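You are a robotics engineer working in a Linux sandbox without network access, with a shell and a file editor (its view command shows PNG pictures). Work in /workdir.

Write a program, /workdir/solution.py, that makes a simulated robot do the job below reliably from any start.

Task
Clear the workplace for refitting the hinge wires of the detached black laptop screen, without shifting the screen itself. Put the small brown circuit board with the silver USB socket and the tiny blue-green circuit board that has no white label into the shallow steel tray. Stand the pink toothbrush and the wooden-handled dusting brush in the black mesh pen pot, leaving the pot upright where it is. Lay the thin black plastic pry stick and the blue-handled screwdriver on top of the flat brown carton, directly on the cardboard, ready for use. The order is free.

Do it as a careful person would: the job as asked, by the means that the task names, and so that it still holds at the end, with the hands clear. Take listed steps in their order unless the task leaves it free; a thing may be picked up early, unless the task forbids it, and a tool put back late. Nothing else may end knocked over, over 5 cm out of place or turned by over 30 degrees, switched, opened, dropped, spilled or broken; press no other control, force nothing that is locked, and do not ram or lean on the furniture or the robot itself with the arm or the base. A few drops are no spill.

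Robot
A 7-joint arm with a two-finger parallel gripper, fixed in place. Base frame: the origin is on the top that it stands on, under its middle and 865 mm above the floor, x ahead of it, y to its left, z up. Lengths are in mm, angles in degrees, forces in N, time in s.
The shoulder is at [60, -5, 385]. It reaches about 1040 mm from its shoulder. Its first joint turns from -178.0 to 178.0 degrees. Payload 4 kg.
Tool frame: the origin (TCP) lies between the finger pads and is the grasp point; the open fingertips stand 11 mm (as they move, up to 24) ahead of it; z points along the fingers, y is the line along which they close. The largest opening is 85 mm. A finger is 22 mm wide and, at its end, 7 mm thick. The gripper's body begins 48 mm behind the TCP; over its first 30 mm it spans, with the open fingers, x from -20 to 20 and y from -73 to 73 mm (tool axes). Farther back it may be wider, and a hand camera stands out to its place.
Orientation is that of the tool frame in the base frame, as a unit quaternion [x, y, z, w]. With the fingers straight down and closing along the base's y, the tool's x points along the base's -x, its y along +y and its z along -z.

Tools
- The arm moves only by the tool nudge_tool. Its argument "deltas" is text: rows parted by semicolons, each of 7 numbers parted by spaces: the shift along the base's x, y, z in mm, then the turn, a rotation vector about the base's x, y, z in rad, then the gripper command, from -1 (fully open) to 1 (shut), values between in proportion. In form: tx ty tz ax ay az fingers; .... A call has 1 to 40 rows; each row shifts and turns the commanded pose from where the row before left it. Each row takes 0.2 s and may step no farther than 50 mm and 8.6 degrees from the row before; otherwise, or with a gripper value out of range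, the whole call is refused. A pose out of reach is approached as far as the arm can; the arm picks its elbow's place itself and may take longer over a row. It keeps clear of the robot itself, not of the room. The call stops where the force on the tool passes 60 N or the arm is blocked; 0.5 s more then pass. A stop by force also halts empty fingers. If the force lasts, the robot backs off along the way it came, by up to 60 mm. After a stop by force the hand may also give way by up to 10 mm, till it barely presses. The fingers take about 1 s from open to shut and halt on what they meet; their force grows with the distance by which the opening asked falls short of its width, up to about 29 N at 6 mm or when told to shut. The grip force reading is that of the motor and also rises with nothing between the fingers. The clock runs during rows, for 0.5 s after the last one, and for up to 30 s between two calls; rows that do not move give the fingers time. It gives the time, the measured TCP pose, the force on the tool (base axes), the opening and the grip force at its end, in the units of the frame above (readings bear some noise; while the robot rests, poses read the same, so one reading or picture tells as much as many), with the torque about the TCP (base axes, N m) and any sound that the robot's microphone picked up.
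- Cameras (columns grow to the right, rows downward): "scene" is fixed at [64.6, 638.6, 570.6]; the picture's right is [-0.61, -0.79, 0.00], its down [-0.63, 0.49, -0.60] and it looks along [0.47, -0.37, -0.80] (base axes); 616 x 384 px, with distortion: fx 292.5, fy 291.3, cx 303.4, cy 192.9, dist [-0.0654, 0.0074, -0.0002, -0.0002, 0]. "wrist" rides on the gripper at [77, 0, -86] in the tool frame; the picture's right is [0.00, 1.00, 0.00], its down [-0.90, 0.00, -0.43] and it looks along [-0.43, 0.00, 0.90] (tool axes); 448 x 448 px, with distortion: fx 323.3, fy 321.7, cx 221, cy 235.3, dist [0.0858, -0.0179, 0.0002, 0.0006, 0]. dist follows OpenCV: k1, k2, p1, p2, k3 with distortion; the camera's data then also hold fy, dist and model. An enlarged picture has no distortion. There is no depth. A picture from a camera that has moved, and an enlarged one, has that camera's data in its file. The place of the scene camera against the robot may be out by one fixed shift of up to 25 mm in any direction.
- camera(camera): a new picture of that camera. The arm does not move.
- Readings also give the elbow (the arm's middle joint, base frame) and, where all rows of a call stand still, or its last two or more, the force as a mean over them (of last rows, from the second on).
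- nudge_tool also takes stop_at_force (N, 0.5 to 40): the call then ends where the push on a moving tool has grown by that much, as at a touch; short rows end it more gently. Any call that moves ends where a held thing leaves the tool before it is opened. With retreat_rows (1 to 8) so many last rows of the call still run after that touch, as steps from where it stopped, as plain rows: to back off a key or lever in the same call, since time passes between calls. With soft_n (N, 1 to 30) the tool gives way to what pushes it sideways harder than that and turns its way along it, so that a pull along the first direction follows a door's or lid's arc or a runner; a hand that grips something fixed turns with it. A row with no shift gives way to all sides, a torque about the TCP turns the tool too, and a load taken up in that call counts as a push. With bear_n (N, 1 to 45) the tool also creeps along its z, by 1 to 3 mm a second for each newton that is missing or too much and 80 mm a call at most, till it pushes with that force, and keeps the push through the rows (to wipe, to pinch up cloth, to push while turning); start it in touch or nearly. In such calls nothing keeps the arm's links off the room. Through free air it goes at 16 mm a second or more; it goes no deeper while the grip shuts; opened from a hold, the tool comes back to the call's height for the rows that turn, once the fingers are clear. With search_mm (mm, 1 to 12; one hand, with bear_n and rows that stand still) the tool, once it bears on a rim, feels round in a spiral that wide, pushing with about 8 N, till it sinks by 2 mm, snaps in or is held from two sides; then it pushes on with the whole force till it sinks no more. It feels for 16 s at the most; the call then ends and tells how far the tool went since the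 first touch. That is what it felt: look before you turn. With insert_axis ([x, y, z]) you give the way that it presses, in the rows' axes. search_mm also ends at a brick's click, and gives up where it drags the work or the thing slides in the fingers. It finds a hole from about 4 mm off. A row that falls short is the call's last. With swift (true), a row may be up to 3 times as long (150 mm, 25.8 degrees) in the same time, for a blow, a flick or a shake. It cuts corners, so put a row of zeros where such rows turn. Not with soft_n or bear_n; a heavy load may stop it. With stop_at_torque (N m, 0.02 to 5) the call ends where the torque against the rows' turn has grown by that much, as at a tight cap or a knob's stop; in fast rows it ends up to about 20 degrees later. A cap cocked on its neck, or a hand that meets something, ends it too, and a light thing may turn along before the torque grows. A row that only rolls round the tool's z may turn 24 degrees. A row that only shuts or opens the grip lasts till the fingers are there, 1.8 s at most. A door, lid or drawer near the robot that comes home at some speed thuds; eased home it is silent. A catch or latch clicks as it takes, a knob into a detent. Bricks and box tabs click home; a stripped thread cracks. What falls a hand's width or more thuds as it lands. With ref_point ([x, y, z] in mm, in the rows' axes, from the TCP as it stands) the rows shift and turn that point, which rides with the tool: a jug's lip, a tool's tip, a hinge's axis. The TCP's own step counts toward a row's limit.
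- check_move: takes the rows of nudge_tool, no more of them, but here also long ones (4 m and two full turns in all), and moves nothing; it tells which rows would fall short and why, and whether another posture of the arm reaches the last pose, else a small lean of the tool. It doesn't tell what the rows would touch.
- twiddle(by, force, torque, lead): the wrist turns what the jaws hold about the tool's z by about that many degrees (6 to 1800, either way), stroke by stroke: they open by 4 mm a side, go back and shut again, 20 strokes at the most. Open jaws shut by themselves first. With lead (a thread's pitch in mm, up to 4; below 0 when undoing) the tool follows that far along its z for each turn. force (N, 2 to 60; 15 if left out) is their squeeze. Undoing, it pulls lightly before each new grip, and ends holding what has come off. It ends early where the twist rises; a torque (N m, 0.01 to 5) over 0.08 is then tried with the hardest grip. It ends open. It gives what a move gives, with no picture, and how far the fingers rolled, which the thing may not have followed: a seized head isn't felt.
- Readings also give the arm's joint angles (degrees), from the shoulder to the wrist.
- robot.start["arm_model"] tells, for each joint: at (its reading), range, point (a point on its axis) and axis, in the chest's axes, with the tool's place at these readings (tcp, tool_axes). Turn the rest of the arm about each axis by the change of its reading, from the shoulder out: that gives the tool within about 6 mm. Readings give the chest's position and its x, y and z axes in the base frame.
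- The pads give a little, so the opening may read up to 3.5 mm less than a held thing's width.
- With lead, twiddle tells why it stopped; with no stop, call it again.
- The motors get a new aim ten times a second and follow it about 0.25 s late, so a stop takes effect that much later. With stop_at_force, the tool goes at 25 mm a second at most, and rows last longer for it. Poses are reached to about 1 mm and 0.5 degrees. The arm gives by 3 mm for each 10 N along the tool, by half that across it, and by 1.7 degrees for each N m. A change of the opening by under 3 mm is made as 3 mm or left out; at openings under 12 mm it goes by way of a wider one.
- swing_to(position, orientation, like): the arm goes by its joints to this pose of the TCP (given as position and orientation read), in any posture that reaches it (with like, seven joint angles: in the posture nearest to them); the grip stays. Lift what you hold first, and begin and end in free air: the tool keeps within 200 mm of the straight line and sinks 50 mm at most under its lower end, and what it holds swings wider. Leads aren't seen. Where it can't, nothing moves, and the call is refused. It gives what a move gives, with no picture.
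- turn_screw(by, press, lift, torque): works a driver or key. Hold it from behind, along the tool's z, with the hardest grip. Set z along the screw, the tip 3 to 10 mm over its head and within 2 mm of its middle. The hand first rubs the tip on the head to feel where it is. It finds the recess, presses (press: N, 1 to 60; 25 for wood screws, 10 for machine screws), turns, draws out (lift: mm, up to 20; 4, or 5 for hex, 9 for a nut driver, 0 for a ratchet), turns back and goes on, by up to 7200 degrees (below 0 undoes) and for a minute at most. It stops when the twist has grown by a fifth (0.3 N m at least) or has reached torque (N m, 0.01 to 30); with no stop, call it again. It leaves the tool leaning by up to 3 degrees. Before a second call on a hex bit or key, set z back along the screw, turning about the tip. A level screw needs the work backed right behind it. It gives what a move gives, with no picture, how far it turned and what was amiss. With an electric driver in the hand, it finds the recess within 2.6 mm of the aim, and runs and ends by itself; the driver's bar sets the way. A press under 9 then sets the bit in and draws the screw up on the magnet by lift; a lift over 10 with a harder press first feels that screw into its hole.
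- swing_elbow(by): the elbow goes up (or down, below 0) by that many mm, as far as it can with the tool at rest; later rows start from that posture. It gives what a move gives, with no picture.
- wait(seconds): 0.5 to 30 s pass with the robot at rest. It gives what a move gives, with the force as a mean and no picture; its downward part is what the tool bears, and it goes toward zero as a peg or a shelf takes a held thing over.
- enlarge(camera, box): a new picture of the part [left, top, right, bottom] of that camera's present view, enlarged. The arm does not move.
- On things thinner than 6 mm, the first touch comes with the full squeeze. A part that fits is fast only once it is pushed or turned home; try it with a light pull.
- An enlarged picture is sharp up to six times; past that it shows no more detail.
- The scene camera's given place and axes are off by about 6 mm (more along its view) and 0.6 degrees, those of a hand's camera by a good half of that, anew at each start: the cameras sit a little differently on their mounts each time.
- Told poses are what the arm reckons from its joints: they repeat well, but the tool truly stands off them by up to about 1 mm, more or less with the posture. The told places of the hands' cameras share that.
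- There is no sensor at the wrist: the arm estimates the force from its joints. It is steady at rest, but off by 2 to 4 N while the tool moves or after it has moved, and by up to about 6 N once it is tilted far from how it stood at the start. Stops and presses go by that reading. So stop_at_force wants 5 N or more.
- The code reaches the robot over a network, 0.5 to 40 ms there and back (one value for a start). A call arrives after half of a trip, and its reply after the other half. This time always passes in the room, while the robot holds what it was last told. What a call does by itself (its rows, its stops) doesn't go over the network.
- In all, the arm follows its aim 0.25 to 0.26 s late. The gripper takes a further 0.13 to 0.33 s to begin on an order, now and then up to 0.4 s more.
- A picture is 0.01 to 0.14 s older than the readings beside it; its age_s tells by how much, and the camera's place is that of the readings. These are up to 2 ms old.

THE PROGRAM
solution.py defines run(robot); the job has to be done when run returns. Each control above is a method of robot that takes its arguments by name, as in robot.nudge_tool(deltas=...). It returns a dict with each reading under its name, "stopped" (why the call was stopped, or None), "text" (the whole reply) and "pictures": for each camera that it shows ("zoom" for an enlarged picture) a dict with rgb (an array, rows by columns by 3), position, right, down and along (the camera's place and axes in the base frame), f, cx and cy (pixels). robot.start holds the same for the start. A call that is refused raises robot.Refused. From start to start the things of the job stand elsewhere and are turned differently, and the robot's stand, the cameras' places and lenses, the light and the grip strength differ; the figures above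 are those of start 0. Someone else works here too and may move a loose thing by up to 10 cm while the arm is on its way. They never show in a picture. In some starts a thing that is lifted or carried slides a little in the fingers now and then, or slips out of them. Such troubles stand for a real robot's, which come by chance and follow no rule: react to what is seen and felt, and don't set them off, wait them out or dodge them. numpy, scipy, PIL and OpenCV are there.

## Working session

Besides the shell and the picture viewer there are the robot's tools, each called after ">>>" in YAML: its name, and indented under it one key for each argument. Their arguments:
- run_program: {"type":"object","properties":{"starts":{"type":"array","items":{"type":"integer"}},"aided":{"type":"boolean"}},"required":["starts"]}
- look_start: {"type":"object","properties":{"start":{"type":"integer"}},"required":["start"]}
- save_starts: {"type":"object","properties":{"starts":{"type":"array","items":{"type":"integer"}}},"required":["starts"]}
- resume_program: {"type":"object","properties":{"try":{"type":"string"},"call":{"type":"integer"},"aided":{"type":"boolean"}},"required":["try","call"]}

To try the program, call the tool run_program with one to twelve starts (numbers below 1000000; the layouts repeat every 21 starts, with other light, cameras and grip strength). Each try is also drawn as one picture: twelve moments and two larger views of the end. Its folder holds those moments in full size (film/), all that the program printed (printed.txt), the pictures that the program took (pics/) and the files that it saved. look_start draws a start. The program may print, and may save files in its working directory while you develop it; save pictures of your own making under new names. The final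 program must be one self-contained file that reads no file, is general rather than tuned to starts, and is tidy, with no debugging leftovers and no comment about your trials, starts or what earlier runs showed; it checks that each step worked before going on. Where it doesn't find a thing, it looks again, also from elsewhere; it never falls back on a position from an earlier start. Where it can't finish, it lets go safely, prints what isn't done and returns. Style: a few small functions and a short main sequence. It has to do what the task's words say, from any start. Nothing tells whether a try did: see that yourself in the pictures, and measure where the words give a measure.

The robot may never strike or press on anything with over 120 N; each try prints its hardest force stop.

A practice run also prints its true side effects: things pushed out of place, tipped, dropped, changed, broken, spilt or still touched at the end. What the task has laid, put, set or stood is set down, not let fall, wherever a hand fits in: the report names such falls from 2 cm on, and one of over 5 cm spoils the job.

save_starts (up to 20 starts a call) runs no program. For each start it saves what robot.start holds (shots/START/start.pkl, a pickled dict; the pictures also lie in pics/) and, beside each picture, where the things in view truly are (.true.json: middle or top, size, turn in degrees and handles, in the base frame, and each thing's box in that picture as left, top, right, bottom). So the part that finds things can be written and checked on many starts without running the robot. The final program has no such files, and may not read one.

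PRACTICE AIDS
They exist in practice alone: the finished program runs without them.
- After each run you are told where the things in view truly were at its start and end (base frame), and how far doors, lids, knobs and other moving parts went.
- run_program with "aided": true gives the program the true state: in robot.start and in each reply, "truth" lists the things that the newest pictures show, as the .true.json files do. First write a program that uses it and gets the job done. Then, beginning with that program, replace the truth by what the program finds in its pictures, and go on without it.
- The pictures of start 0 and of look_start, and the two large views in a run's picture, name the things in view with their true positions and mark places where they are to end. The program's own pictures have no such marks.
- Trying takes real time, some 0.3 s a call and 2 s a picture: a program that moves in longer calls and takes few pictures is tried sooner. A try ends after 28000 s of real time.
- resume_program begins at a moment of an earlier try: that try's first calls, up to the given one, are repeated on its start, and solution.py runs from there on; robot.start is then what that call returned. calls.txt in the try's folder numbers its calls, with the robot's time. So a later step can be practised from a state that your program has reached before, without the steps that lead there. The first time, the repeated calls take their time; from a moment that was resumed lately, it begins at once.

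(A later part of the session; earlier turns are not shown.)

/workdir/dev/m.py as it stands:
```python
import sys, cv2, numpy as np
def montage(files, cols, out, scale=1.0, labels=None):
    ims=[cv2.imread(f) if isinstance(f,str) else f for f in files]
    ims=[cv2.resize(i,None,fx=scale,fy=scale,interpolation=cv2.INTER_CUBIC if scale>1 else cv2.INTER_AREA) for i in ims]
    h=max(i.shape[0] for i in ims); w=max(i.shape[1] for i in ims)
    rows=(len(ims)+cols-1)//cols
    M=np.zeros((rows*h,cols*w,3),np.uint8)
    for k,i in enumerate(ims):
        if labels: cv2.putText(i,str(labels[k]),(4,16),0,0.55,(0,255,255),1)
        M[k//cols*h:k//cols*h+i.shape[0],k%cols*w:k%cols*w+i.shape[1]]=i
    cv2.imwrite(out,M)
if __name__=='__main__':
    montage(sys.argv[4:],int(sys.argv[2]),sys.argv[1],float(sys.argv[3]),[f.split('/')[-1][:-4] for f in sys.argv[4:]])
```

```bash
cd /workdir; cat > dev/base.py <<'E'
import numpy as np, time
from scipy.spatial.transform import Rotation as Rot
SH=np.array([60.,-5,385])
def wrap(a): return (a+180)%360-180
def az(p): return np.degrees(np.arctan2(p[1]-SH[1],p[0]-SH[0]))
def unit(a): return np.array([np.cos(np.radians(a)),np.sin(np.radians(a)),0])
def rot(heading, lean):
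    return Rot.from_rotvec([lean[1],-lean[0],0],degrees=True)*Rot.from_euler('z',heading,degrees=True)*Rot.from_euler('x',180,degrees=True)
def unrot(R):
    z=R.apply([0,0,1]); a=np.degrees(np.arccos(np.clip(-z[2],-1,1))); lean=z[:2]/max(np.hypot(*z[:2]),1e-9)*a
    x=Rot.from_rotvec([lean[1],-lean[0],0],degrees=True).inv().apply(R.apply([1,0,0]))
    return np.degrees(np.arctan2(x[1],x[0])),lean
def tool(h,pitch): return rot(h,unit(h)[:2]*pitch)
class Arm:
    def __init__(s, robot):
        s.robot=robot; s.r=robot.start; s.grip=-1
        h,_=unrot(s.R); guess=az(s.p)+s.r['joint angles'][6]
        s.h=guess+wrap(h-guess)
    @property
    def p(s): return np.array(s.r['position'])
    @property
    def R(s): return Rot.from_quat(s.r['orientation'])
    def rows(s,p,R,step=40):
        p=np.array(p,float); p0=s.p; h0,l0=unrot(s.R); h0=s.h+wrap(h0-s.h); h1,l1=unrot(R); h1=az(p)+wrap(h1-az(p))
        n=int(max(1,np.ceil(np.linalg.norm(p-p0)/step),np.ceil(np.hypot(h1-h0,np.linalg.norm(l1-l0))/7.5)))
        Rs=[rot(h0+(h1-h0)*k/n,l0+(l1-l0)*k/n) for k in range(n+1)]
        s.h1=h1
        return [' '.join('%.4f'%v for v in [*(p-p0)/n,*(b*a.inv()).as_rotvec(),s.grip]) for a,b in zip(Rs,Rs[1:])]
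    def move(s,p,R=None,step=40,**k):
        R=s.R if R is None else R
        rows=s.rows(p,R,step)
        for i in range(0,len(rows),40):
            s.r=s.robot.nudge_tool(deltas=';'.join(rows[i:i+40]),**k)
        s.h=s.h1
        print('move',np.round(p),'err',np.round(s.p-p,1),round(np.degrees((s.R*R.inv()).magnitude()),2),np.round(s.r['joint angles']),s.r['stopped'],s.r['contact_force'],s.r['gripper_width'],s.r['t'])
    def fingers(s,w):
        s.grip=1 if w==0 else float(np.clip(1-w/42.7,-1,1))
        s.r=s.robot.nudge_tool(deltas='0 0 0 0 0 0 %f'%s.grip); print('grip',w,s.r['gripper_width'],s.r['finger_force'],s.r['contact_force'],s.r['position'])
def truth(r): return {t['name']:t for t in r['truth']}
E
cat dev/base.py > solution.py; cat >> solution.py <<'E'
def run(robot):
    a=Arm(robot); T=truth(robot.start); print(a.h,robot.start['joint angles'])
    a.move([*a.p[:2],330])
    a.move([600,-70,330],tool(0,25.5))
    r=robot.camera(camera='wrist')
    r=robot.enlarge(camera='wrist',box=[0,0,448,224]); print({k:(v if k!='rgb' else v.shape) for k,v in r['pictures']['zoom'].items()})
    r=robot.enlarge(camera='wrist',box=[0,0,448,448]); print({k:(v if k!='rgb' else v.shape) for k,v in r['pictures']['zoom'].items()})
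    a.move([600,250,330],tool(25,25.5))
    robot.camera(camera='wrist')
    for n,hh in [('pen pot',150),('steel screw tray',120),('small cross screwdriver',130),('small green circuit board',80),('brown USB socket board',80),('dusting brush',200)]:
        c=np.array(T[n]['centre']); R=tool(az(c),25.5)
        p=c+[0,0,hh+110]-R.apply([77,0,-86])
        a.move([p[0],p[1],240],R); a.move(p,R)
        r=robot.camera(camera='wrist')
        robot.enlarge(camera='wrist',box=[150,160,300,310] if 'board' in n else [90,100,360,370])
        a.move([p[0],p[1],240],R)
E
```

```text
(no output)
```

>>> run_program:
  starts: [7]
  aided: true

```text
start 7: the program ran to its end; ended at 41 s after 37 calls; force stops 0; side effects: none; picture: runs/004_start7/film.png
truly, at the start (base frame, mm): brown USB socket board middle [558.0, -270.0, -61.0], turned 140.0 degrees; screw tray top [531.0, 340.0, -121.0], turned -8.0 degrees; small green circuit board middle [686.0, 5.0, -69.0], turned -41.0 degrees; steel screw tray middle [531.0, 340.0, -118.0], turned -8.0 degrees; pink toothbrush middle [497.0, -40.0, -63.0], turned 44.0 degrees; pen pot middle [749.0, 377.0, -75.0], turned -45.0 degrees; dusting brush middle [487.0, -117.0, -64.0], turned 37.0 degrees; plastic pry stick middle [710.0, 174.0, -123.0], turned 46.0 degrees; flat carton middle [571.0, -78.0, -98.0], turned -45.0 degrees; small cross screwdriver middle [684.0, 196.0, -119.0], turned 49.0 degrees; foam can cap middle [377.0, 13.0, 157.0], turned 39.0 degrees; near hinge arm middle [620.0, -368.0, -61.0], turned to 0.0 degrees (shut 0.0, open 120.0); screen panel middle [641.0, -210.0, -66.0], turned -45.0 degrees; foam cleaner can middle [377.0, 13.0, 40.0], turned 39.0 degrees; detached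 screen housing middle [642.0, -210.0, -66.0], turned -45.0 degrees; short curled black aerial wire middle [664.0, -325.0, -62.0]
truly, at the end (base frame, mm): brown USB socket board middle [558.0, -270.0, -61.0], turned 140.0 degrees; screw tray top [531.0, 340.0, -121.0], turned -8.0 degrees; small green circuit board middle [686.0, 5.0, -69.0], turned -41.0 degrees; steel screw tray middle [531.0, 340.0, -118.0], turned -8.0 degrees; pink toothbrush middle [497.0, -40.0, -63.0], turned 44.0 degrees; pen pot middle [749.0, 377.0, -75.0], turned -45.0 degrees; dusting brush middle [487.0, -117.0, -64.0], turned 37.0 degrees; plastic pry stick middle [710.0, 174.0, -123.0], turned 46.0 degrees; flat carton middle [571.0, -78.0, -98.0], turned -45.0 degrees; small cross screwdriver middle [684.0, 196.0, -119.0], turned 49.0 degrees; foam can cap middle [377.0, 13.0, 157.0], turned 39.0 degrees; foam cleaner can middle [377.0, 13.0, 40.0], turned 39.0 degrees; rubber bumper middle [463.0, 0.0, -69.0], turned -58.0 degrees; curved tweezers leg middle [592.0, -31.0, -66.0], turned to -0.0 degrees (shut 0.0, open 3.0); curved tweezers middle [593.0, -32.0, -69.0], turned -75.0 degrees; steel bracket middle [436.0, 73.0, -69.0], turned 20.0 degrees
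truly, parts that move: near hinge arm turns from 0 (shut) to 120 (open) degrees: 0 at the start, 0 to 0 on the way, 0 at the end; curved tweezers leg turns from 0 (shut) to 3 (open) degrees: -0 at the start, -0 to -0 on the way, -0 at the end; straight tweezers leg turns from 0 (shut) to 3 (open) degrees: -0 at the start, -0 to -0 on the way, -0 at the end; near hinge inner screw turns from 0 (shut) to 720 (open) degrees: 0 at the start, 0 to 0 on the way, 0 at the end; near hinge outer screw turns from 0 (shut) to 720 (open) degrees: 0 at the start, 0 to 0 on the way, 0 at the end
, 'rgb': (448, 448, 3)}
{'position': array([632.6, -69.8, 439.7]), 'right': array([ 0.0032, -1.    ,  0.0015]), 'down': array([-1.    , -0.0032,  0.0037]), 'along': array([-0.0037, -0.0015, -1.    ]), 'f': 333.1, 'cx': 221.3, 'cy': 234.6, 'age_s': 0.021, 'rgb': (448, 448, 3)}
move [600 250 330] err [-0.5 -0.3 -0.2] 0.41 [  9.  28. -24.  92.  21.  37. -17.] None [0.5, 0.8, -1.1] 85.2 9.4
move [721. 361. 240.] err [-0.2  0.3 -0.3] 0.26 [ 19.  54. -23.  61.  26.  43. -15.] None [0.3, 0.8, 0.0] 85.2 11.0
move [721. 361.  74.] err [ 0.1 -0.1 -0. ] 0.26 [ 21.  67. -16.  65.  29.  25. -19.] None [0.3, 0.7, 0.3] 85.2 12.5
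move [721. 361. 240.] err [-0.7 -0.9 -0.5] 0.44 [ 19.  54. -22.  61.  26.  44. -14.] None [0.4, 0.5, -0.1] 85.2 14.1
move [505. 321. 240.] err [0.4 0.7 1.3] 0.21 [ 22.  31. -19. 108.  31.  19. -27.] None [0.6, 1.4, -1.7] 85.2 16.0
move [505. 321.   1.] err [ 0.6 -0.4 -0. ] 0.06 [ 44.  61.  13. 111.  29. -19. -34.] None [-0.4, 1.6, 0.1] 85.2 17.9
move [505. 321. 240.] err [-0.4  0.5  0.1] 0.1 [ 22.  31. -19. 108.  30.  19. -27.] None [0.2, 1.2, -0.4] 85.2 19.9
move [653. 186. 240.] err [-0.1 -0.7 -1. ] 0.52 [  4.  38. -20.  94.  27.  26. -22.] None [0.5, 2.2, 0.4] 85.2 21.6
move [653. 186.  10.] err [0.8 0.9 1.1] 0.06 [ 19.  62.   2.  96.  29.  -4. -30.] None [0.2, 1.4, 0.8] 85.2 23.3
move [653. 186. 240.] err [-0.5 -0.2  0.3] 0.22 [  5.  38. -20.  94.  28.  27. -23.] None [1.4, 0.4, -0.9] 85.2 25.1
move [654.   4. 240.] err [ 0.2 -0.3 -0.7] 0.42 [-11.  35. -16. 100.  24.  22. -20.] None [-0.7, 0.9, 0.9] 85.2 26.6
move [654.   4.  10.] err [0.7 0.  0.6] 0.35 [  4.  61.   6. 102.  24.  -9. -26.] None [0.4, 1.3, -0.1] 85.2 28.4
move [654.   4. 240.] err [-1.  -0.3  0.1] 0.29 [-12.  35. -18. 100.  27.  23. -23.] None [0.2, 2.0, -0.9] 85.2 30.2
move [ 529. -255.  240.] err [ 0.3  0.1 -0.8] 0.72 [-39.  29. -14. 111.  20.  17. -18.] None [0.5, 2.7, 0.0] 85.2 32.3
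move [ 529. -255.   18.] err [ 1.3 -0.1 -0. ] 0.32 [-22.  58.   9. 114.  20. -19. -23.] None [0.5, 1.6, -0.6] 85.2 34.0
move [ 529. -255.  240.] err [-0.8  0.1  0.9] 0.25 [-38.  28. -12. 112.  21.  16. -19.] None [-0.5, 0.9, -0.4] 85.2 36.0
move [ 456. -109.  240.] err [ 0.1  0.2 -0.7] 0.26 [-22.  16.  -8. 133.  24.   5. -23.] None [0.7, 2.3, -0.1] 85.2 37.5
move [ 456. -109.  135.] err [ 0.2 -1.   0.5] 0.37 [ -6.  36.  14. 139.  25. -21. -25.] None [-0.5, 2.2, 0.1] 85.2 38.6
move [ 456. -109.  240.] err [ 0.2  0.8 -0.5] 0.23 [-25.  17. -11. 133.  30.   6. -29.] None [-0.6, 0.6, 0.9] 85.2 40.6
```

```bash
cd /workdir; head -c 1200 runs/004_start7/printed.txt; ls runs/004_start7/pics/*.png; P=runs/004_start7/pics; python3 dev/m.py dev/o1.png 4 1 $(ls $P/*zoom.png) $(ls $P/*wrist.png | sed -n 2,5p)
```

```text
-179.99999999999994 [-21.7, 36.2, 18.6, 98.0, -14.7, 48.1, -133.2]
move [ 455. -263.  330.] err [0.1 0.3 0.6] 0.0 [ -19.   27.   23.   88.  -11.   68. -136.] None [0.8, 0.3, 0.9] 85.2 1.5
move [600 -70 330] err [-0.3 -0.3 -0.3] 0.39 [-28.  23. -25. 101.  12.  33.  -1.] None [1.2, 0.3, -0.1] 85.2 7.0
{'position': array([632.6, -69.8, 439.7]), 'right': array([ 0.0033, -1.    ,  0.0019]), 'down': array([-1.    , -0.0033,  0.0038]), 'along': array([-0.0038, -0.0019, -1.    ]), 'f': 334.6, 'cx': 221.3, 'cy': 236.7, 'age_s': 0.024, 'rgb': (448, 448, 3)}
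{'position': array([632.6, -69.8, 439.7]), 'right': array([ 0.0032, -1.    ,  0.0015]), 'down': array([-1.    , -0.0032,  0.0037]), 'along': array([-0.0037, -0.0015, -1.    ]), 'f': 333.1, 'cx': 221.3, 'cy': 234.6, 'age_s': 0.021, 'rgb': (448, 448, 3)}
move [600 250 330] err [-0.5 -0.3 -0.2] 0.41 [  9.  28. -24.  92.  21.  37. -17.] None [0.5, 0.8, -1.1] 85.2 9.4
move [721. 361. 240.] err [-0.2  0.3 -0.3] 0.26 [ 19.  54. -23.  61.  26.  43. -15.] None [0.3, 0.8, 0.0] 85.2 11.0
move [721. 361.  74.] err [ 0.1 -0.1 -0. ] 0.26 [ 21.  67. -16.  65.  29.  25. -19.] None [0.3, 0.7, 0.3] 85.2 12.5
move [721. 361. 240.] err [-0.7 -0.9 -0.5] 0.44 runs/004_start7/pics/000_scene.png
runs/004_start7/pics/000_wrist.png
runs/004_start7/pics/004_wrist.png
runs/004_start7/pics/005_zoom.png
runs/004_start7/pics/006_zoom.png
runs/004_start7/pics/008_wrist.png
runs/004_start7/pics/012_wrist.png
runs/004_start7/pics/013_zoom.png
runs/004_start7/pics/018_wrist.png
runs/004_start7/pics/019_zoom.png
runs/004_start7/pics/024_wrist.png
runs/004_start7/pics/025_zoom.png
runs/004_start7/pics/030_wrist.png
runs/004_start7/pics/031_zoom.png
runs/004_start7/pics/036_wrist.png
runs/004_start7/pics/037_zoom.png
runs/004_start7/pics/041_wrist.png
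runs/004_start7/pics/042_zoom.png
```

View /workdir/dev/o1.png

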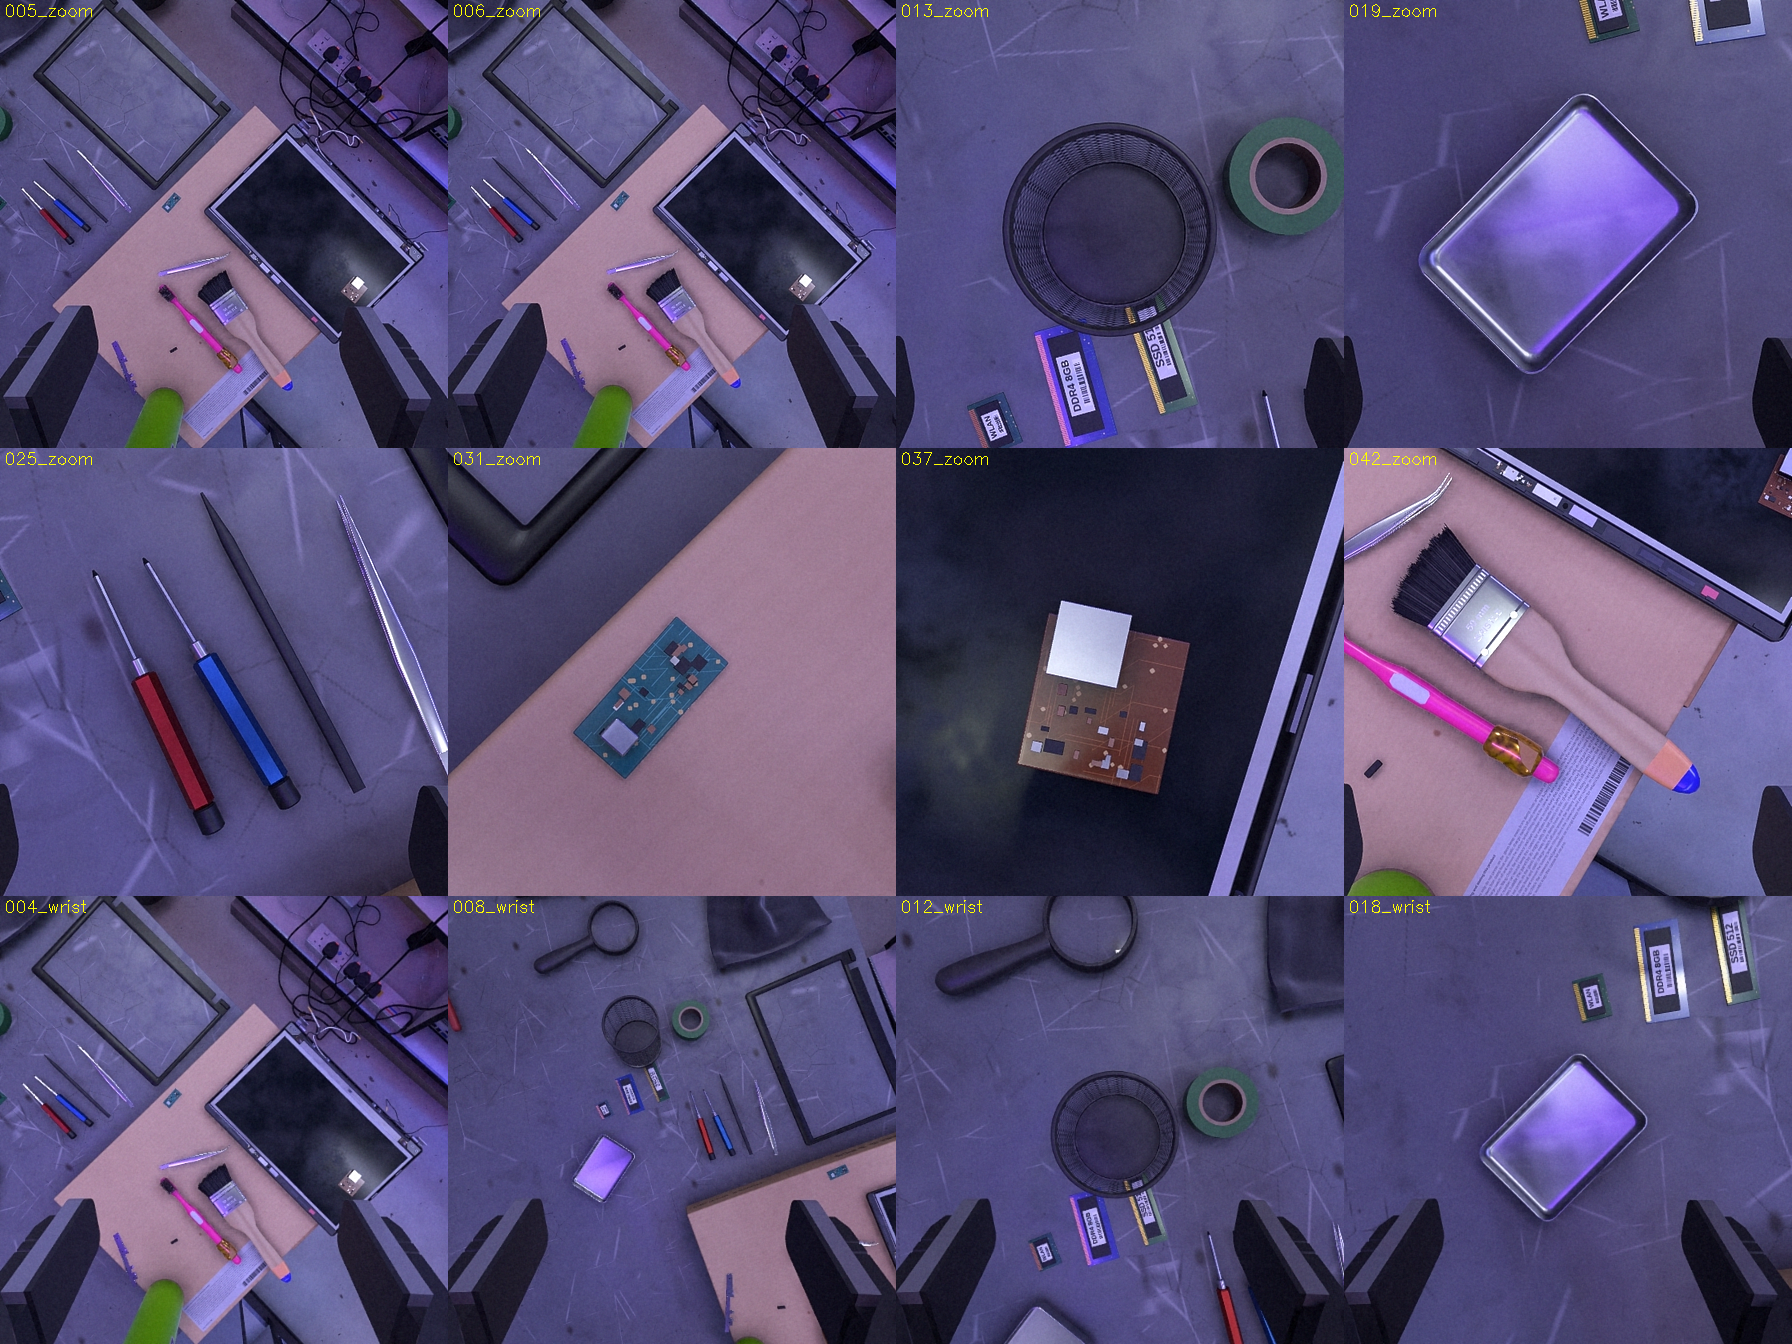

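```bash
cd /workdir; cat dev/base.py > solution.py; cat >> solution.py <<'E'
def tip(w): return float(np.interp(w,[0,20,40,60,85],[24,24,22.5,19,11]))
def near(h,p): return az(p)+(h-az(p)+90)%180-90
def pick(a,c,z,h,w,pitch=0):
    R=tool(near(h,c),pitch); t=tip(w)
    p=np.array([c[0],c[1],z])-R.apply([0,0,t])+[0,0,11*np.sin(np.radians(pitch))]
    a.move([p[0],p[1],60],R); a.fingers(w); a.move(p+[0,0,8],R)
    a.move(p-[0,0,5],R,step=2,stop_at_force=5); print('   touch',a.p[2]-p[2])
    a.move(a.p+[0,0,0.7],R)
    a.fingers(0); a.move(a.p+[0,0,20],R,step=10)
    a.robot.enlarge(camera='wrist',box=[112,224,336,448])
    a.move([*a.p[:2],60],R)
def put(a,c,z,h,w,pitch=0):
    R=tool(near(h,c),pitch); t=tip(w)
    p=np.array([c[0],c[1],z])-R.apply([0,0,t])+[0,0,11*np.sin(np.radians(pitch))]
    a.move([p[0],p[1],60],R);  a.move(p+[0,0,8],R)
    a.move(p-[0,0,5],R,step=2,stop_at_force=5); print('   touch',a.p[2]-p[2])
    a.move(a.p+[0,0,1],R)
    a.fingers(w); a.move([*a.p[:2],60],R)
    a.robot.enlarge(camera='wrist',box=[62,100,386,424])
def run(robot):
    a=Arm(robot); T=truth(robot.start)
    C=T['flat carton']; cc=np.array(C['centre']); ex,ey=unit(C['yaw']),unit(C['yaw']+90)
    def W(x,y,z): q=cc+ex*x+ey*y; q[2]=z; return q
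    a.move([*a.p[:2],300])
    a.move(W(-100,100,300),tool(0,0))
    a.move(W(-100,100,-30))
    for w in (85,70,55,42,30,20,12):
        a.fingers(w); a.move(W(-100,100,-70+tip(w)+5))
        a.move(W(-100,100,-70+tip(w)-6),step=2,stop_at_force=5); print('   TIP',w,a.p[2]+70)
        print(robot.wait(seconds=0.5)['contact_force'])
        a.move(W(-100,100,-30),tool(0,0))
    tr=T['steel screw tray']; tc=np.array(tr['centre']); tx=unit(tr['yaw'])
    g=T['small green circuit board']; pick(a,g['centre'],-70,g['yaw'],28); put(a,tc+tx*22,-121,tr['yaw']+90,22)
    g=T['brown USB socket board']; a.move([*g['centre'][:2],60]); pick(a,g['centre'],-64,g['yaw'],44); a.move(W(0,100,60)); put(a,tc-tx*18,-121,tr['yaw'],38)
    g=T['plastic pry stick']; pick(a,g['centre'],-125,g['yaw'],22,10); put(a,W(-30,130,0),-70,C['yaw'],18,10)
    g=T['small cross screwdriver']; pick(a,np.array(g['centre'])-unit(g['yaw'])*20,-125,g['yaw'],26,10); put(a,W(-130,95,0),-70,C['yaw'],24,10)
E
```

```text
(no output)
```

>>> run_program:
  starts: [7]
  aided: true

```text
start 7: the program ran to its end; ended at 139 s after 104 calls; force stops 0; side effects: none; picture: runs/005_start7/film.png
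truly, at the start (base frame, mm): brown USB socket board middle [558.0, -270.0, -61.0], turned 140.0 degrees; screw tray top [531.0, 340.0, -121.0], turned -8.0 degrees; small green circuit board middle [686.0, 5.0, -69.0], turned -41.0 degrees; steel screw tray middle [531.0, 340.0, -118.0], turned -8.0 degrees; pink toothbrush middle [497.0, -40.0, -63.0], turned 44.0 degrees; pen pot middle [749.0, 377.0, -75.0], turned -45.0 degrees; dusting brush middle [487.0, -117.0, -64.0], turned 37.0 degrees; plastic pry stick middle [710.0, 174.0, -123.0], turned 46.0 degrees; flat carton middle [571.0, -78.0, -98.0], turned -45.0 degrees; small cross screwdriver middle [684.0, 196.0, -119.0], turned 49.0 degrees; foam can cap middle [377.0, 13.0, 157.0], turned 39.0 degrees; near hinge arm middle [620.0, -368.0, -61.0], turned to 0.0 degrees (shut 0.0, open 120.0); screen panel middle [641.0, -210.0, -66.0], turned -45.0 degrees; foam cleaner can middle [377.0, 13.0, 40.0], turned 39.0 degrees; detached screen housing middle [642.0, -210.0, -66.0], turned -45.0 degrees; short curled black aerial wire middle [664.0, -325.0, -62.0]
truly, at the end (base frame, mm): brown USB socket board middle [511.0, 337.0, -118.0], turned 171.0 degrees; screw tray top [532.0, 341.0, -121.0], turned -8.0 degrees; small green circuit board middle [628.0, 32.0, -69.0], turned -40.0 degrees; steel screw tray middle [532.0, 341.0, -118.0], turned -8.0 degrees; pink toothbrush middle [495.0, -41.0, -63.0], turned 44.0 degrees; pen pot middle [749.0, 377.0, -75.0], turned -45.0 degrees; dusting brush middle [487.0, -117.0, -64.0], turned 37.0 degrees; plastic pry stick middle [642.0, 35.0, -68.0], turned -46.0 degrees; flat carton middle [571.0, -78.0, -98.0], turned -45.0 degrees; small cross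 screwdriver middle [560.0, 66.0, -65.0], turned -45.0 degrees; steel bracket middle [436.0, 73.0, -69.0], turned 20.0 degrees; curved tweezers middle [594.0, -32.0, -69.0], turned -75.0 degrees; rubber bumper middle [463.0, 0.0, -69.0], turned -58.0 degrees; curved tweezers leg middle [593.0, -32.0, -66.0], turned to -0.0 degrees (shut 0.0, open 3.0); foam cleaner can middle [377.0, 13.0, 40.0], turned 39.0 degrees; foam can cap middle [377.0, 13.0, 157.0], turned 39.0 degrees
truly, parts that move: near hinge arm turns from 0 (shut) to 120 (open) degrees: 0 at the start, 0 to 0 on the way, 0 at the end; curved tweezers leg turns from 0 (shut) to 3 (open) degrees: -0 at the start, -0 to -0 on the way, -0 at the end; straight tweezers leg turns from 0 (shut) to 3 (open) degrees: -0 at the start, -0 to -0 on the way, -0 at the end
 111.7
move [639.  38. -36.] err [ 0.  -0.2 -0.7] 0.17 [ 12.  68.   7.  82.   3.  24. -57.] None [-0.4, 0.3, -0.8] 6.0 112.8
move [639.  38. -49.] err [0.6 0.1 5.7] 0.17 [ 12.  69.   7.  82.   3.  24. -57.] stopped in row 6: the force on the tool changed by as much as was asked; the commanded pose now lies on the row's line, as far along as the tool got [0.0, 1.5, 1.9] 6.0 114.6
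   touch 0.6544839733707732
move [639.  38. -43.] err [-0.6 -0.2  0. ] 0.49 [ 12.  69.   8.  82.   3.  24. -58.] None [-0.4, 1.0, 0.3] 6.0 115.3
grip 18 18.0 0.2 [-0.1, 1.1, 0.2] [638.9, 38.4, -43.0]
move [639.  38.  60.] err [-0.4  0.5  0.2] 0.55 [ 12.  57.   8.  86.   3.  31. -56.] None [-0.2, 0.5, 1.0] 18.0 117.7
move [668. 178.  60.] err [ 1.1 -0.8  0. ] 0.33 [  1.  64. -25.  73.  26.  39.  19.] None [0.5, -0.3, -1.1] 18.0 120.9
grip 26 26.1 0.0 [0.6, 0.3, -0.8] [669.0, 177.3, 59.9]
move [668. 178. -92.] err [-0.1  0.5  0.3] 0.18 [  3.  80. -21.  67.  30.  29.  17.] None [0.1, -0.5, 0.9] 26.1 123.5
move [ 668.  178. -105.] err [ 0.1 -1.3  5.5] 0.31 [  3.  81. -21.  66.  30.  29.  18.] stopped in row 7: the force on the tool changed by as much as was asked; the commanded pose now lies on the row's line, as far along as the tool got [0.9, 1.1, -0.3] 26.1 125.5
   touch 0.49764746222626854
move [668. 176. -99.] err [-0.6  1.2  0. ] 0.39 [  3.  81. -21.  66.  30.  29.  18.] None [1.6, 0.8, 0.0] 26.1 126.3
grip 0 10.5 35.5 [1.4, 0.9, -0.3] [667.8, 177.5, -98.7]
move [668. 178. -79.] err [ 0.  -0.1 -0.5] 0.19 [  3.  79. -21.  68.  30.  29.  17.] None [0.4, 0.5, -1.7] 10.5 128.5
move [668. 177.  60.] err [ 0.1 -0.3  0.6] 0.41 [  1.  64. -25.  74.  26.  39.  18.] None [0.6, 0.9, -0.8] 10.5 130.0
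move [543.  84.  60.] err [-0.7 -0.2  0.9] 0.1 [ 24.  51.  12. 104.  -2.  20. -59.] None [1.1, 0.5, -0.3] 10.5 133.2
move [543.  84. -37.] err [ 0.8 -0.3 -0.6] 0.36 [ 22.  64.  11. 101.  -4.  10. -59.] None [0.4, 0.7, -0.5] 10.5 134.3
move [543.  84. -50.] err [-0.2 -0.1  5.8] 0.23 [ 22.  65.  11. 101.  -4.  10. -59.] stopped in row 6: the force on the tool changed by as much as was asked; the commanded pose now lies on the row's line, as far along as the tool got [0.3, 0.6, 1.3] 10.5 135.9
   touch 0.8499262992744363
move [543.  84. -43.] err [0.3 0.  0. ] 0.44 [ 22.  65.  11. 100.  -5.  11. -59.] None [0.9, 0.2, 0.0] 10.5 136.8
grip 24 24.3 0.2 [0.8, 0.4, 0.3] [543.1, 83.7, -42.9]
move [543.  84.  60.] err [0. 0. 0.] 0.17 [ 24.  51.  13. 104.  -4.  20. -57.] None [-1.2, 0.7, -0.6] 24.3 139.2
```

```bash
cd /workdir; grep -v '^move.*None' runs/005_start7/printed.txt | sed 's/: the force on the tool changed.*tool got//' | cut -c1-170; python3 dev/m.py dev/o1.png 4 0.9 runs/005_start7/pics/*zoom.png
```

```text
grip 85 85.2 0.1 [0.4, 0.5, 0.4] [570.7, 63.7, -30.1]
move [571.  63. -65.] err [ 0.8 -0.   7.4] 0.11 [  0.  69. -11.  88.  26.  25. -28.] stopped in row 5 [0.3, 0.5, 2.0] 85.2 12.1
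   TIP 85 12.399999999999999
[0.6, 0.5, 2.1]
grip 70 70.5 0.1 [-0.1, 0.4, 0.4] [570.3, 62.8, -30.7]
move [571.  63. -60.] err [0.5 0.4 7.7] 0.16 [ -0.  69. -12.  88.  25.  26. -27.] stopped in row 5 [-0.6, 0.2, 3.2] 70.5 17.1
   TIP 70 17.5
[-0.3, 0.2, 3.2]
grip 55 55.2 0.0 [0.9, -1.0, 1.4] [570.0, 62.5, -30.2]
move [571.  63. -56.] err [-0.5  0.4  5.8] 0.16 [ -0.  68. -12.  88.  25.  26. -27.] stopped in row 6 [-0.2, 0.0, 2.3] 55.2 22.4
   TIP 55 19.700000000000003
[-0.1, -0.1, 2.1]
grip 42 42.3 0.1 [1.1, 1.2, -0.2] [571.5, 62.8, -30.2]
move [571.  63. -54.] err [-0.4  0.6  5.6] 0.16 [  0.  68. -11.  89.  25.  26. -27.] stopped in row 5 [0.3, 0.3, 2.6] 42.3 27.4
   TIP 42 21.799999999999997
[0.2, 0.2, 2.5]
grip 30 30.3 0.0 [-0.6, 1.7, 0.0] [571.5, 62.9, -30.5]
move [571.  63. -53.] err [-0.1 -0.   6.1] 0.11 [  0.  68. -11.  89.  24.  26. -27.] stopped in row 5 [0.2, 0.0, 1.4] 30.3 32.6
   TIP 30 23.4
[0.3, -0.1, 1.2]
grip 20 20.4 0.1 [0.6, 0.7, -0.3] [570.4, 64.2, -30.6]
move [571.  63. -52.] err [-0.2  0.3  5.8] 0.2 [  0.  68. -11.  89.  24.  26. -26.] stopped in row 6 [0.4, 0.1, 0.9] 20.4 38.0
   TIP 20 23.799999999999997
[0.4, 0.2, 0.6]
grip 12 12.3 0.2 [0.2, 1.7, 1.7] [571.1, 62.8, -30.5]
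move [571.  63. -52.] err [-0.2  0.2  5.9] 0.11 [  0.  68. -11.  89.  24.  26. -26.] stopped in row 5 [0.4, 0.6, 2.4] 12.3 43.3
   TIP 12 23.9
[0.3, 0.7, 2.2]
grip 28 28.5 0.1 [0.6, -0.6, 0.0] [685.5, 4.5, 59.6]
move [686.   5. -52.] err [1.7 0.2 4.9] 0.43 [ -2.  76.  -5.  59.   7.  45. -45.] stopped in row 7 [0.1, 2.4, 2.0] 28.5 51.8
   touch -0.10000000000000142
grip 0 0.0 26.0 [0.2, 0.8, 0.4] [686.8, 4.7, -46.3]
move [ 553.  337. -102.] err [ 0.1 -0.3  4.8] 0.21 [ 22.  82. -26.  65.  40.  42.  24.] stopped in row 7 [0.0, 1.0, 1.8] 0.0 63.4
   touch -0.25
grip 22 21.9 0.0 [0.6, 1.2, 0.2] [553.2, 336.6, -96.2]
grip 44 44.1 0.1 [-0.8, 0.4, 0.0] [559.5, -269.9, 61.5]
move [ 558. -270.  -47.] err [0.  0.  4.6] 0.17 [-31.  70.  -5.  77.   9.  33. -18.] stopped in row 7 [-0.5, 0.5, 1.5] 44.1 80.2
   touch -0.3999999999999986
grip 0 13.5 35.8 [1.1, 0.6, 5.0] [559.9, -270.4, -39.1]
move [ 513.  343. -103.] err [ 0.7 -0.3  7.8] 0.31 [ 34.  76.  -5.  73.  10.  31. -52.] stopped in row 5 [0.8, -0.6, 0.6] 13.5 92.1
   touch 2.8499999999999943
grip 38 37.5 0.1 [0.2, 0.6, -1.4] [513.0, 341.9, -94.0]
grip 22 21.6 0.0 [0.8, 0.1, 0.7] [707.2, 170.3, 59.7]
move [ 707.  171. -105.] err [-0.2 -0.1  5.3] 0.16 [  3.  85. -23.  56.  28.  35.  20.] stopped in row 7 [-0.1, 0.2, 0.8] 21.6 103.8
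   touch 0.3022051363226126
grip 0 6.0 33.8 [0.4, 1.0, 0.7] [706.9, 170.7, -98.4]
move [639.  38. -49.] err [0.6 0.1 5.7] 0.17 [ 12.  69.   7.  82.   3.  24. -57.] stopped in row 6 [0.0, 1.5, 1.9] 6.0 114.6
   touch 0.6544839733707732
grip 18 18.0 0.2 [-0.1, 1.1, 0.2] [638.9, 38.4, -43.0]
grip 26 26.1 0.0 [0.6, 0.3, -0.8] [669.0, 177.3, 59.9]
move [ 668.  178. -105.] err [ 0.1 -1.3  5.5] 0.31 [  3.  81. -21.  66.  30.  29.  18.] stopped in row 7 [0.9, 1.1, -0.3] 26.1 125.5
   touch 0.49764746222626854
grip 0 10.5 35.5 [1.4, 0.9, -0.3] [667.8, 177.5, -98.7]
move [543.  84. -50.] err [-0.2 -0.1  5.8] 0.23 [ 22.  65.  11. 101.  -4.  10. -59.] stopped in row 6 [0.3, 0.6, 1.3] 10.5 135.9
   touch 0.8499262992744363
grip 24 24.3 0.2 [0.8, 0.4, 0.3] [543.1, 83.7, -42.9]
```

View /workdir/dev/o1.png

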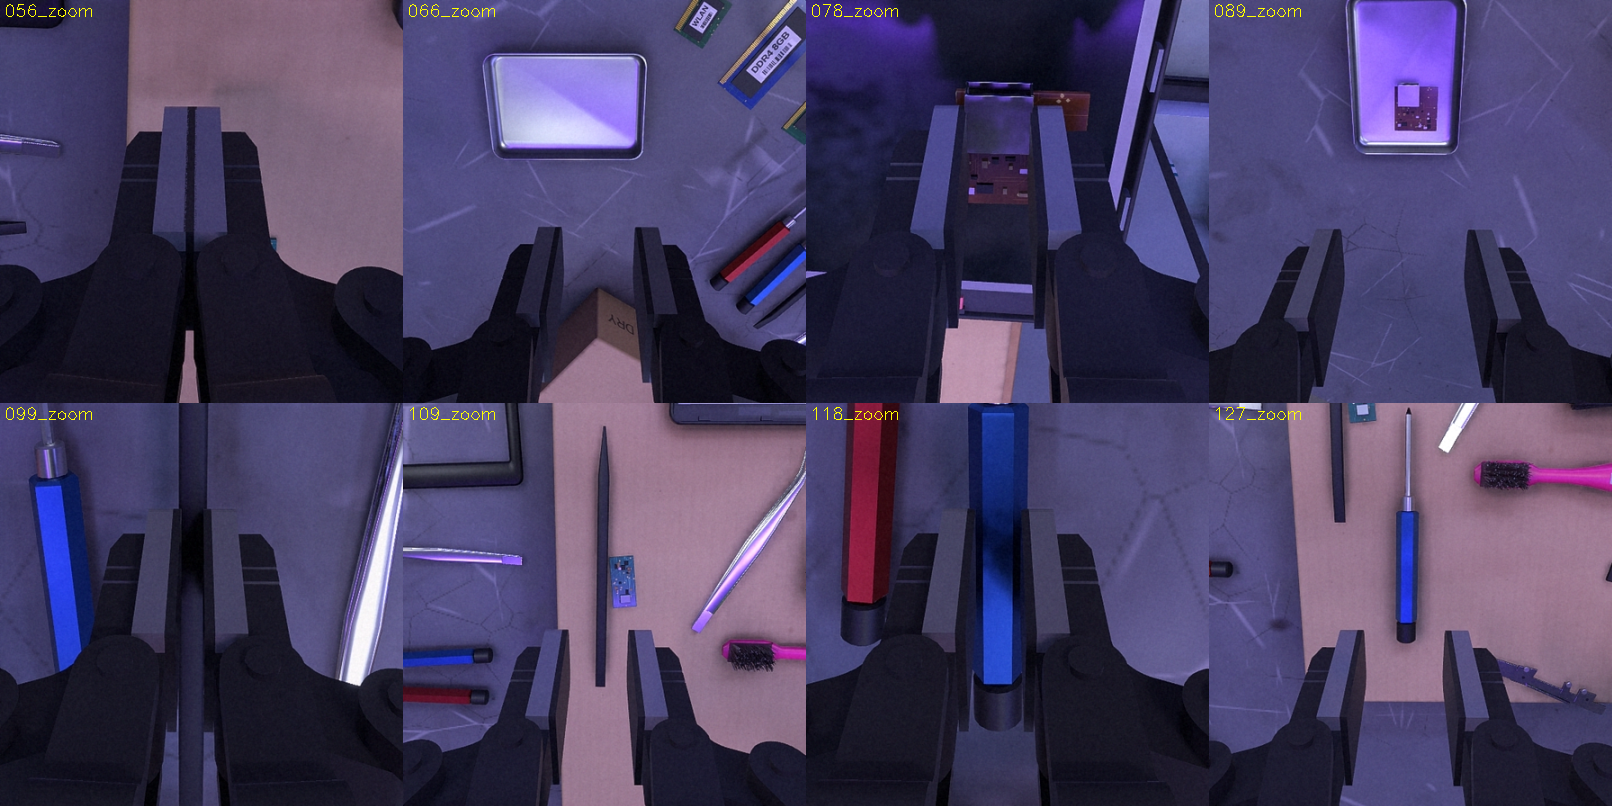

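```bash
cd /workdir; ls runs/005_start7/film; python3 dev/m.py dev/o1.png 3 1 $(ls runs/005_start7/film/*.png | sed -n 1,6p); python3 -c "
import cv2;print(cv2.imread('dev/o1.png').shape)"; sed -n 44,60p runs/005_start7/calls.txt
```

```text
00_0s.png
01_12s.png
02_22s.png
03_38s.png
04_48s.png
05_60s.png
06_71s.png
07_82s.png
08_94s.png
09_112s.png
10_126s.png
11_139s.png
(800, 1920, 3)
44 53.8 s nudge_tool
45 54.8 s nudge_tool
46 54.8 s enlarge
47 56.1 s nudge_tool
48 60.0 s nudge_tool
49 61.5 s nudge_tool
50 63.4 s nudge_tool
51 64.2 s nudge_tool
52 65.3 s nudge_tool
53 67.4 s nudge_tool
54 67.4 s enlarge
55 71.1 s nudge_tool
56 75.0 s nudge_tool
57 76.9 s nudge_tool
58 78.2 s nudge_tool
59 80.2 s nudge_tool
60 81.0 s nudge_tool
```

View /workdir/dev/o1.png

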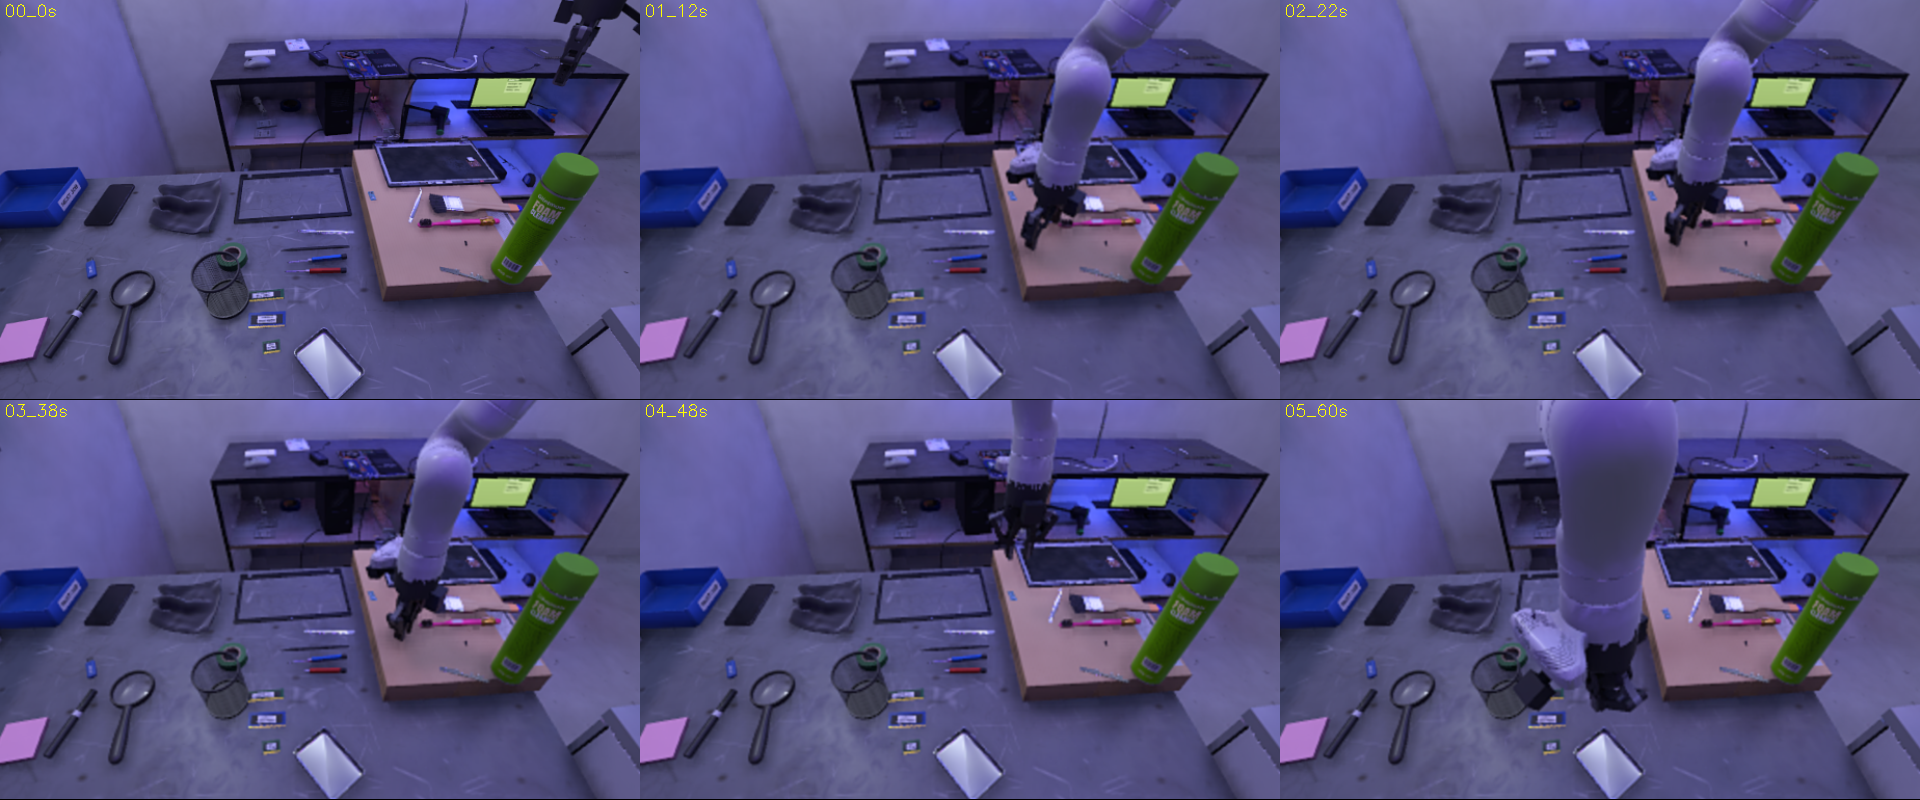

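```bash
cd /workdir; cat dev/base.py > solution.py; cat >> solution.py <<'E'
def tip(w): return float(np.interp(w,[0,20,30,42,55,70,85],[24,23.9,23.3,22,19.9,17,12]))
def near(h,p): return az(p)+(h-az(p)+90)%180-90
def show(a,n,pic=False):
    r=a.robot.enlarge(camera='wrist',box=[62,100,386,424]) if pic else a.r
    t=truth(r).get(n); print('      TRUE',n,t and (t['centre'],t['yaw'],t['tilt'],t['foot_top_z']))
    return t
def pick(a,n,z,w,up):
    g=truth(a.r)[n]; c=g['centre']; R=tool(near(g['yaw'],c),0)
    a.move([c[0],c[1],60],R); a.fingers(w); show(a,n,1)
    for k in range(2):
        g=truth(a.r)[n]; c=g['centre']; R=tool(near(g['yaw'],c),0)
        p=np.array([c[0],c[1],z+tip(w)])
        a.move(p+[0,0,8],R); g2=show(a,n,1)
        if np.allclose(g2['centre'],c,atol=2): break
    a.move(p-[0,0,5],R,step=2,stop_at_force=5); show(a,n)
    if up: a.move(a.p+[0,0,up],R)
    a.fingers(0); show(a,n); a.move(a.p+[0,0,20],R,step=10); show(a,n,1)
    a.move(p+[0,0,3],R); a.move(p-[0,0,5],R,step=2,stop_at_force=5); a.move(a.p+[0,0,1]); a.fingers(w); show(a,n); a.move([c[0],c[1],60],R)
def run(robot):
    a=Arm(robot); T=truth(robot.start)
    C=T['flat carton']; cc=np.array(C['centre']); ex,ey=unit(C['yaw']),unit(C['yaw']+90)
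    def W(x,y,z): q=cc+ex*x+ey*y; q[2]=z; return q
    a.move([*a.p[:2],300])
    a.move(W(0,50,300),tool(0,0)); a.move(W(0,50,100)); robot.camera(camera='wrist'); a.move(W(0,50,100))
    for up in (0,0,0.7): pick(a,'small green circuit board',-70,26,up)
    a.move(W(130,-130,200));robot.camera(camera='wrist'); a.move(W(130,-130,100))
    for up in (0,0): pick(a,'brown USB socket board',-64,40,up)
E
```

```text
(no output)
```

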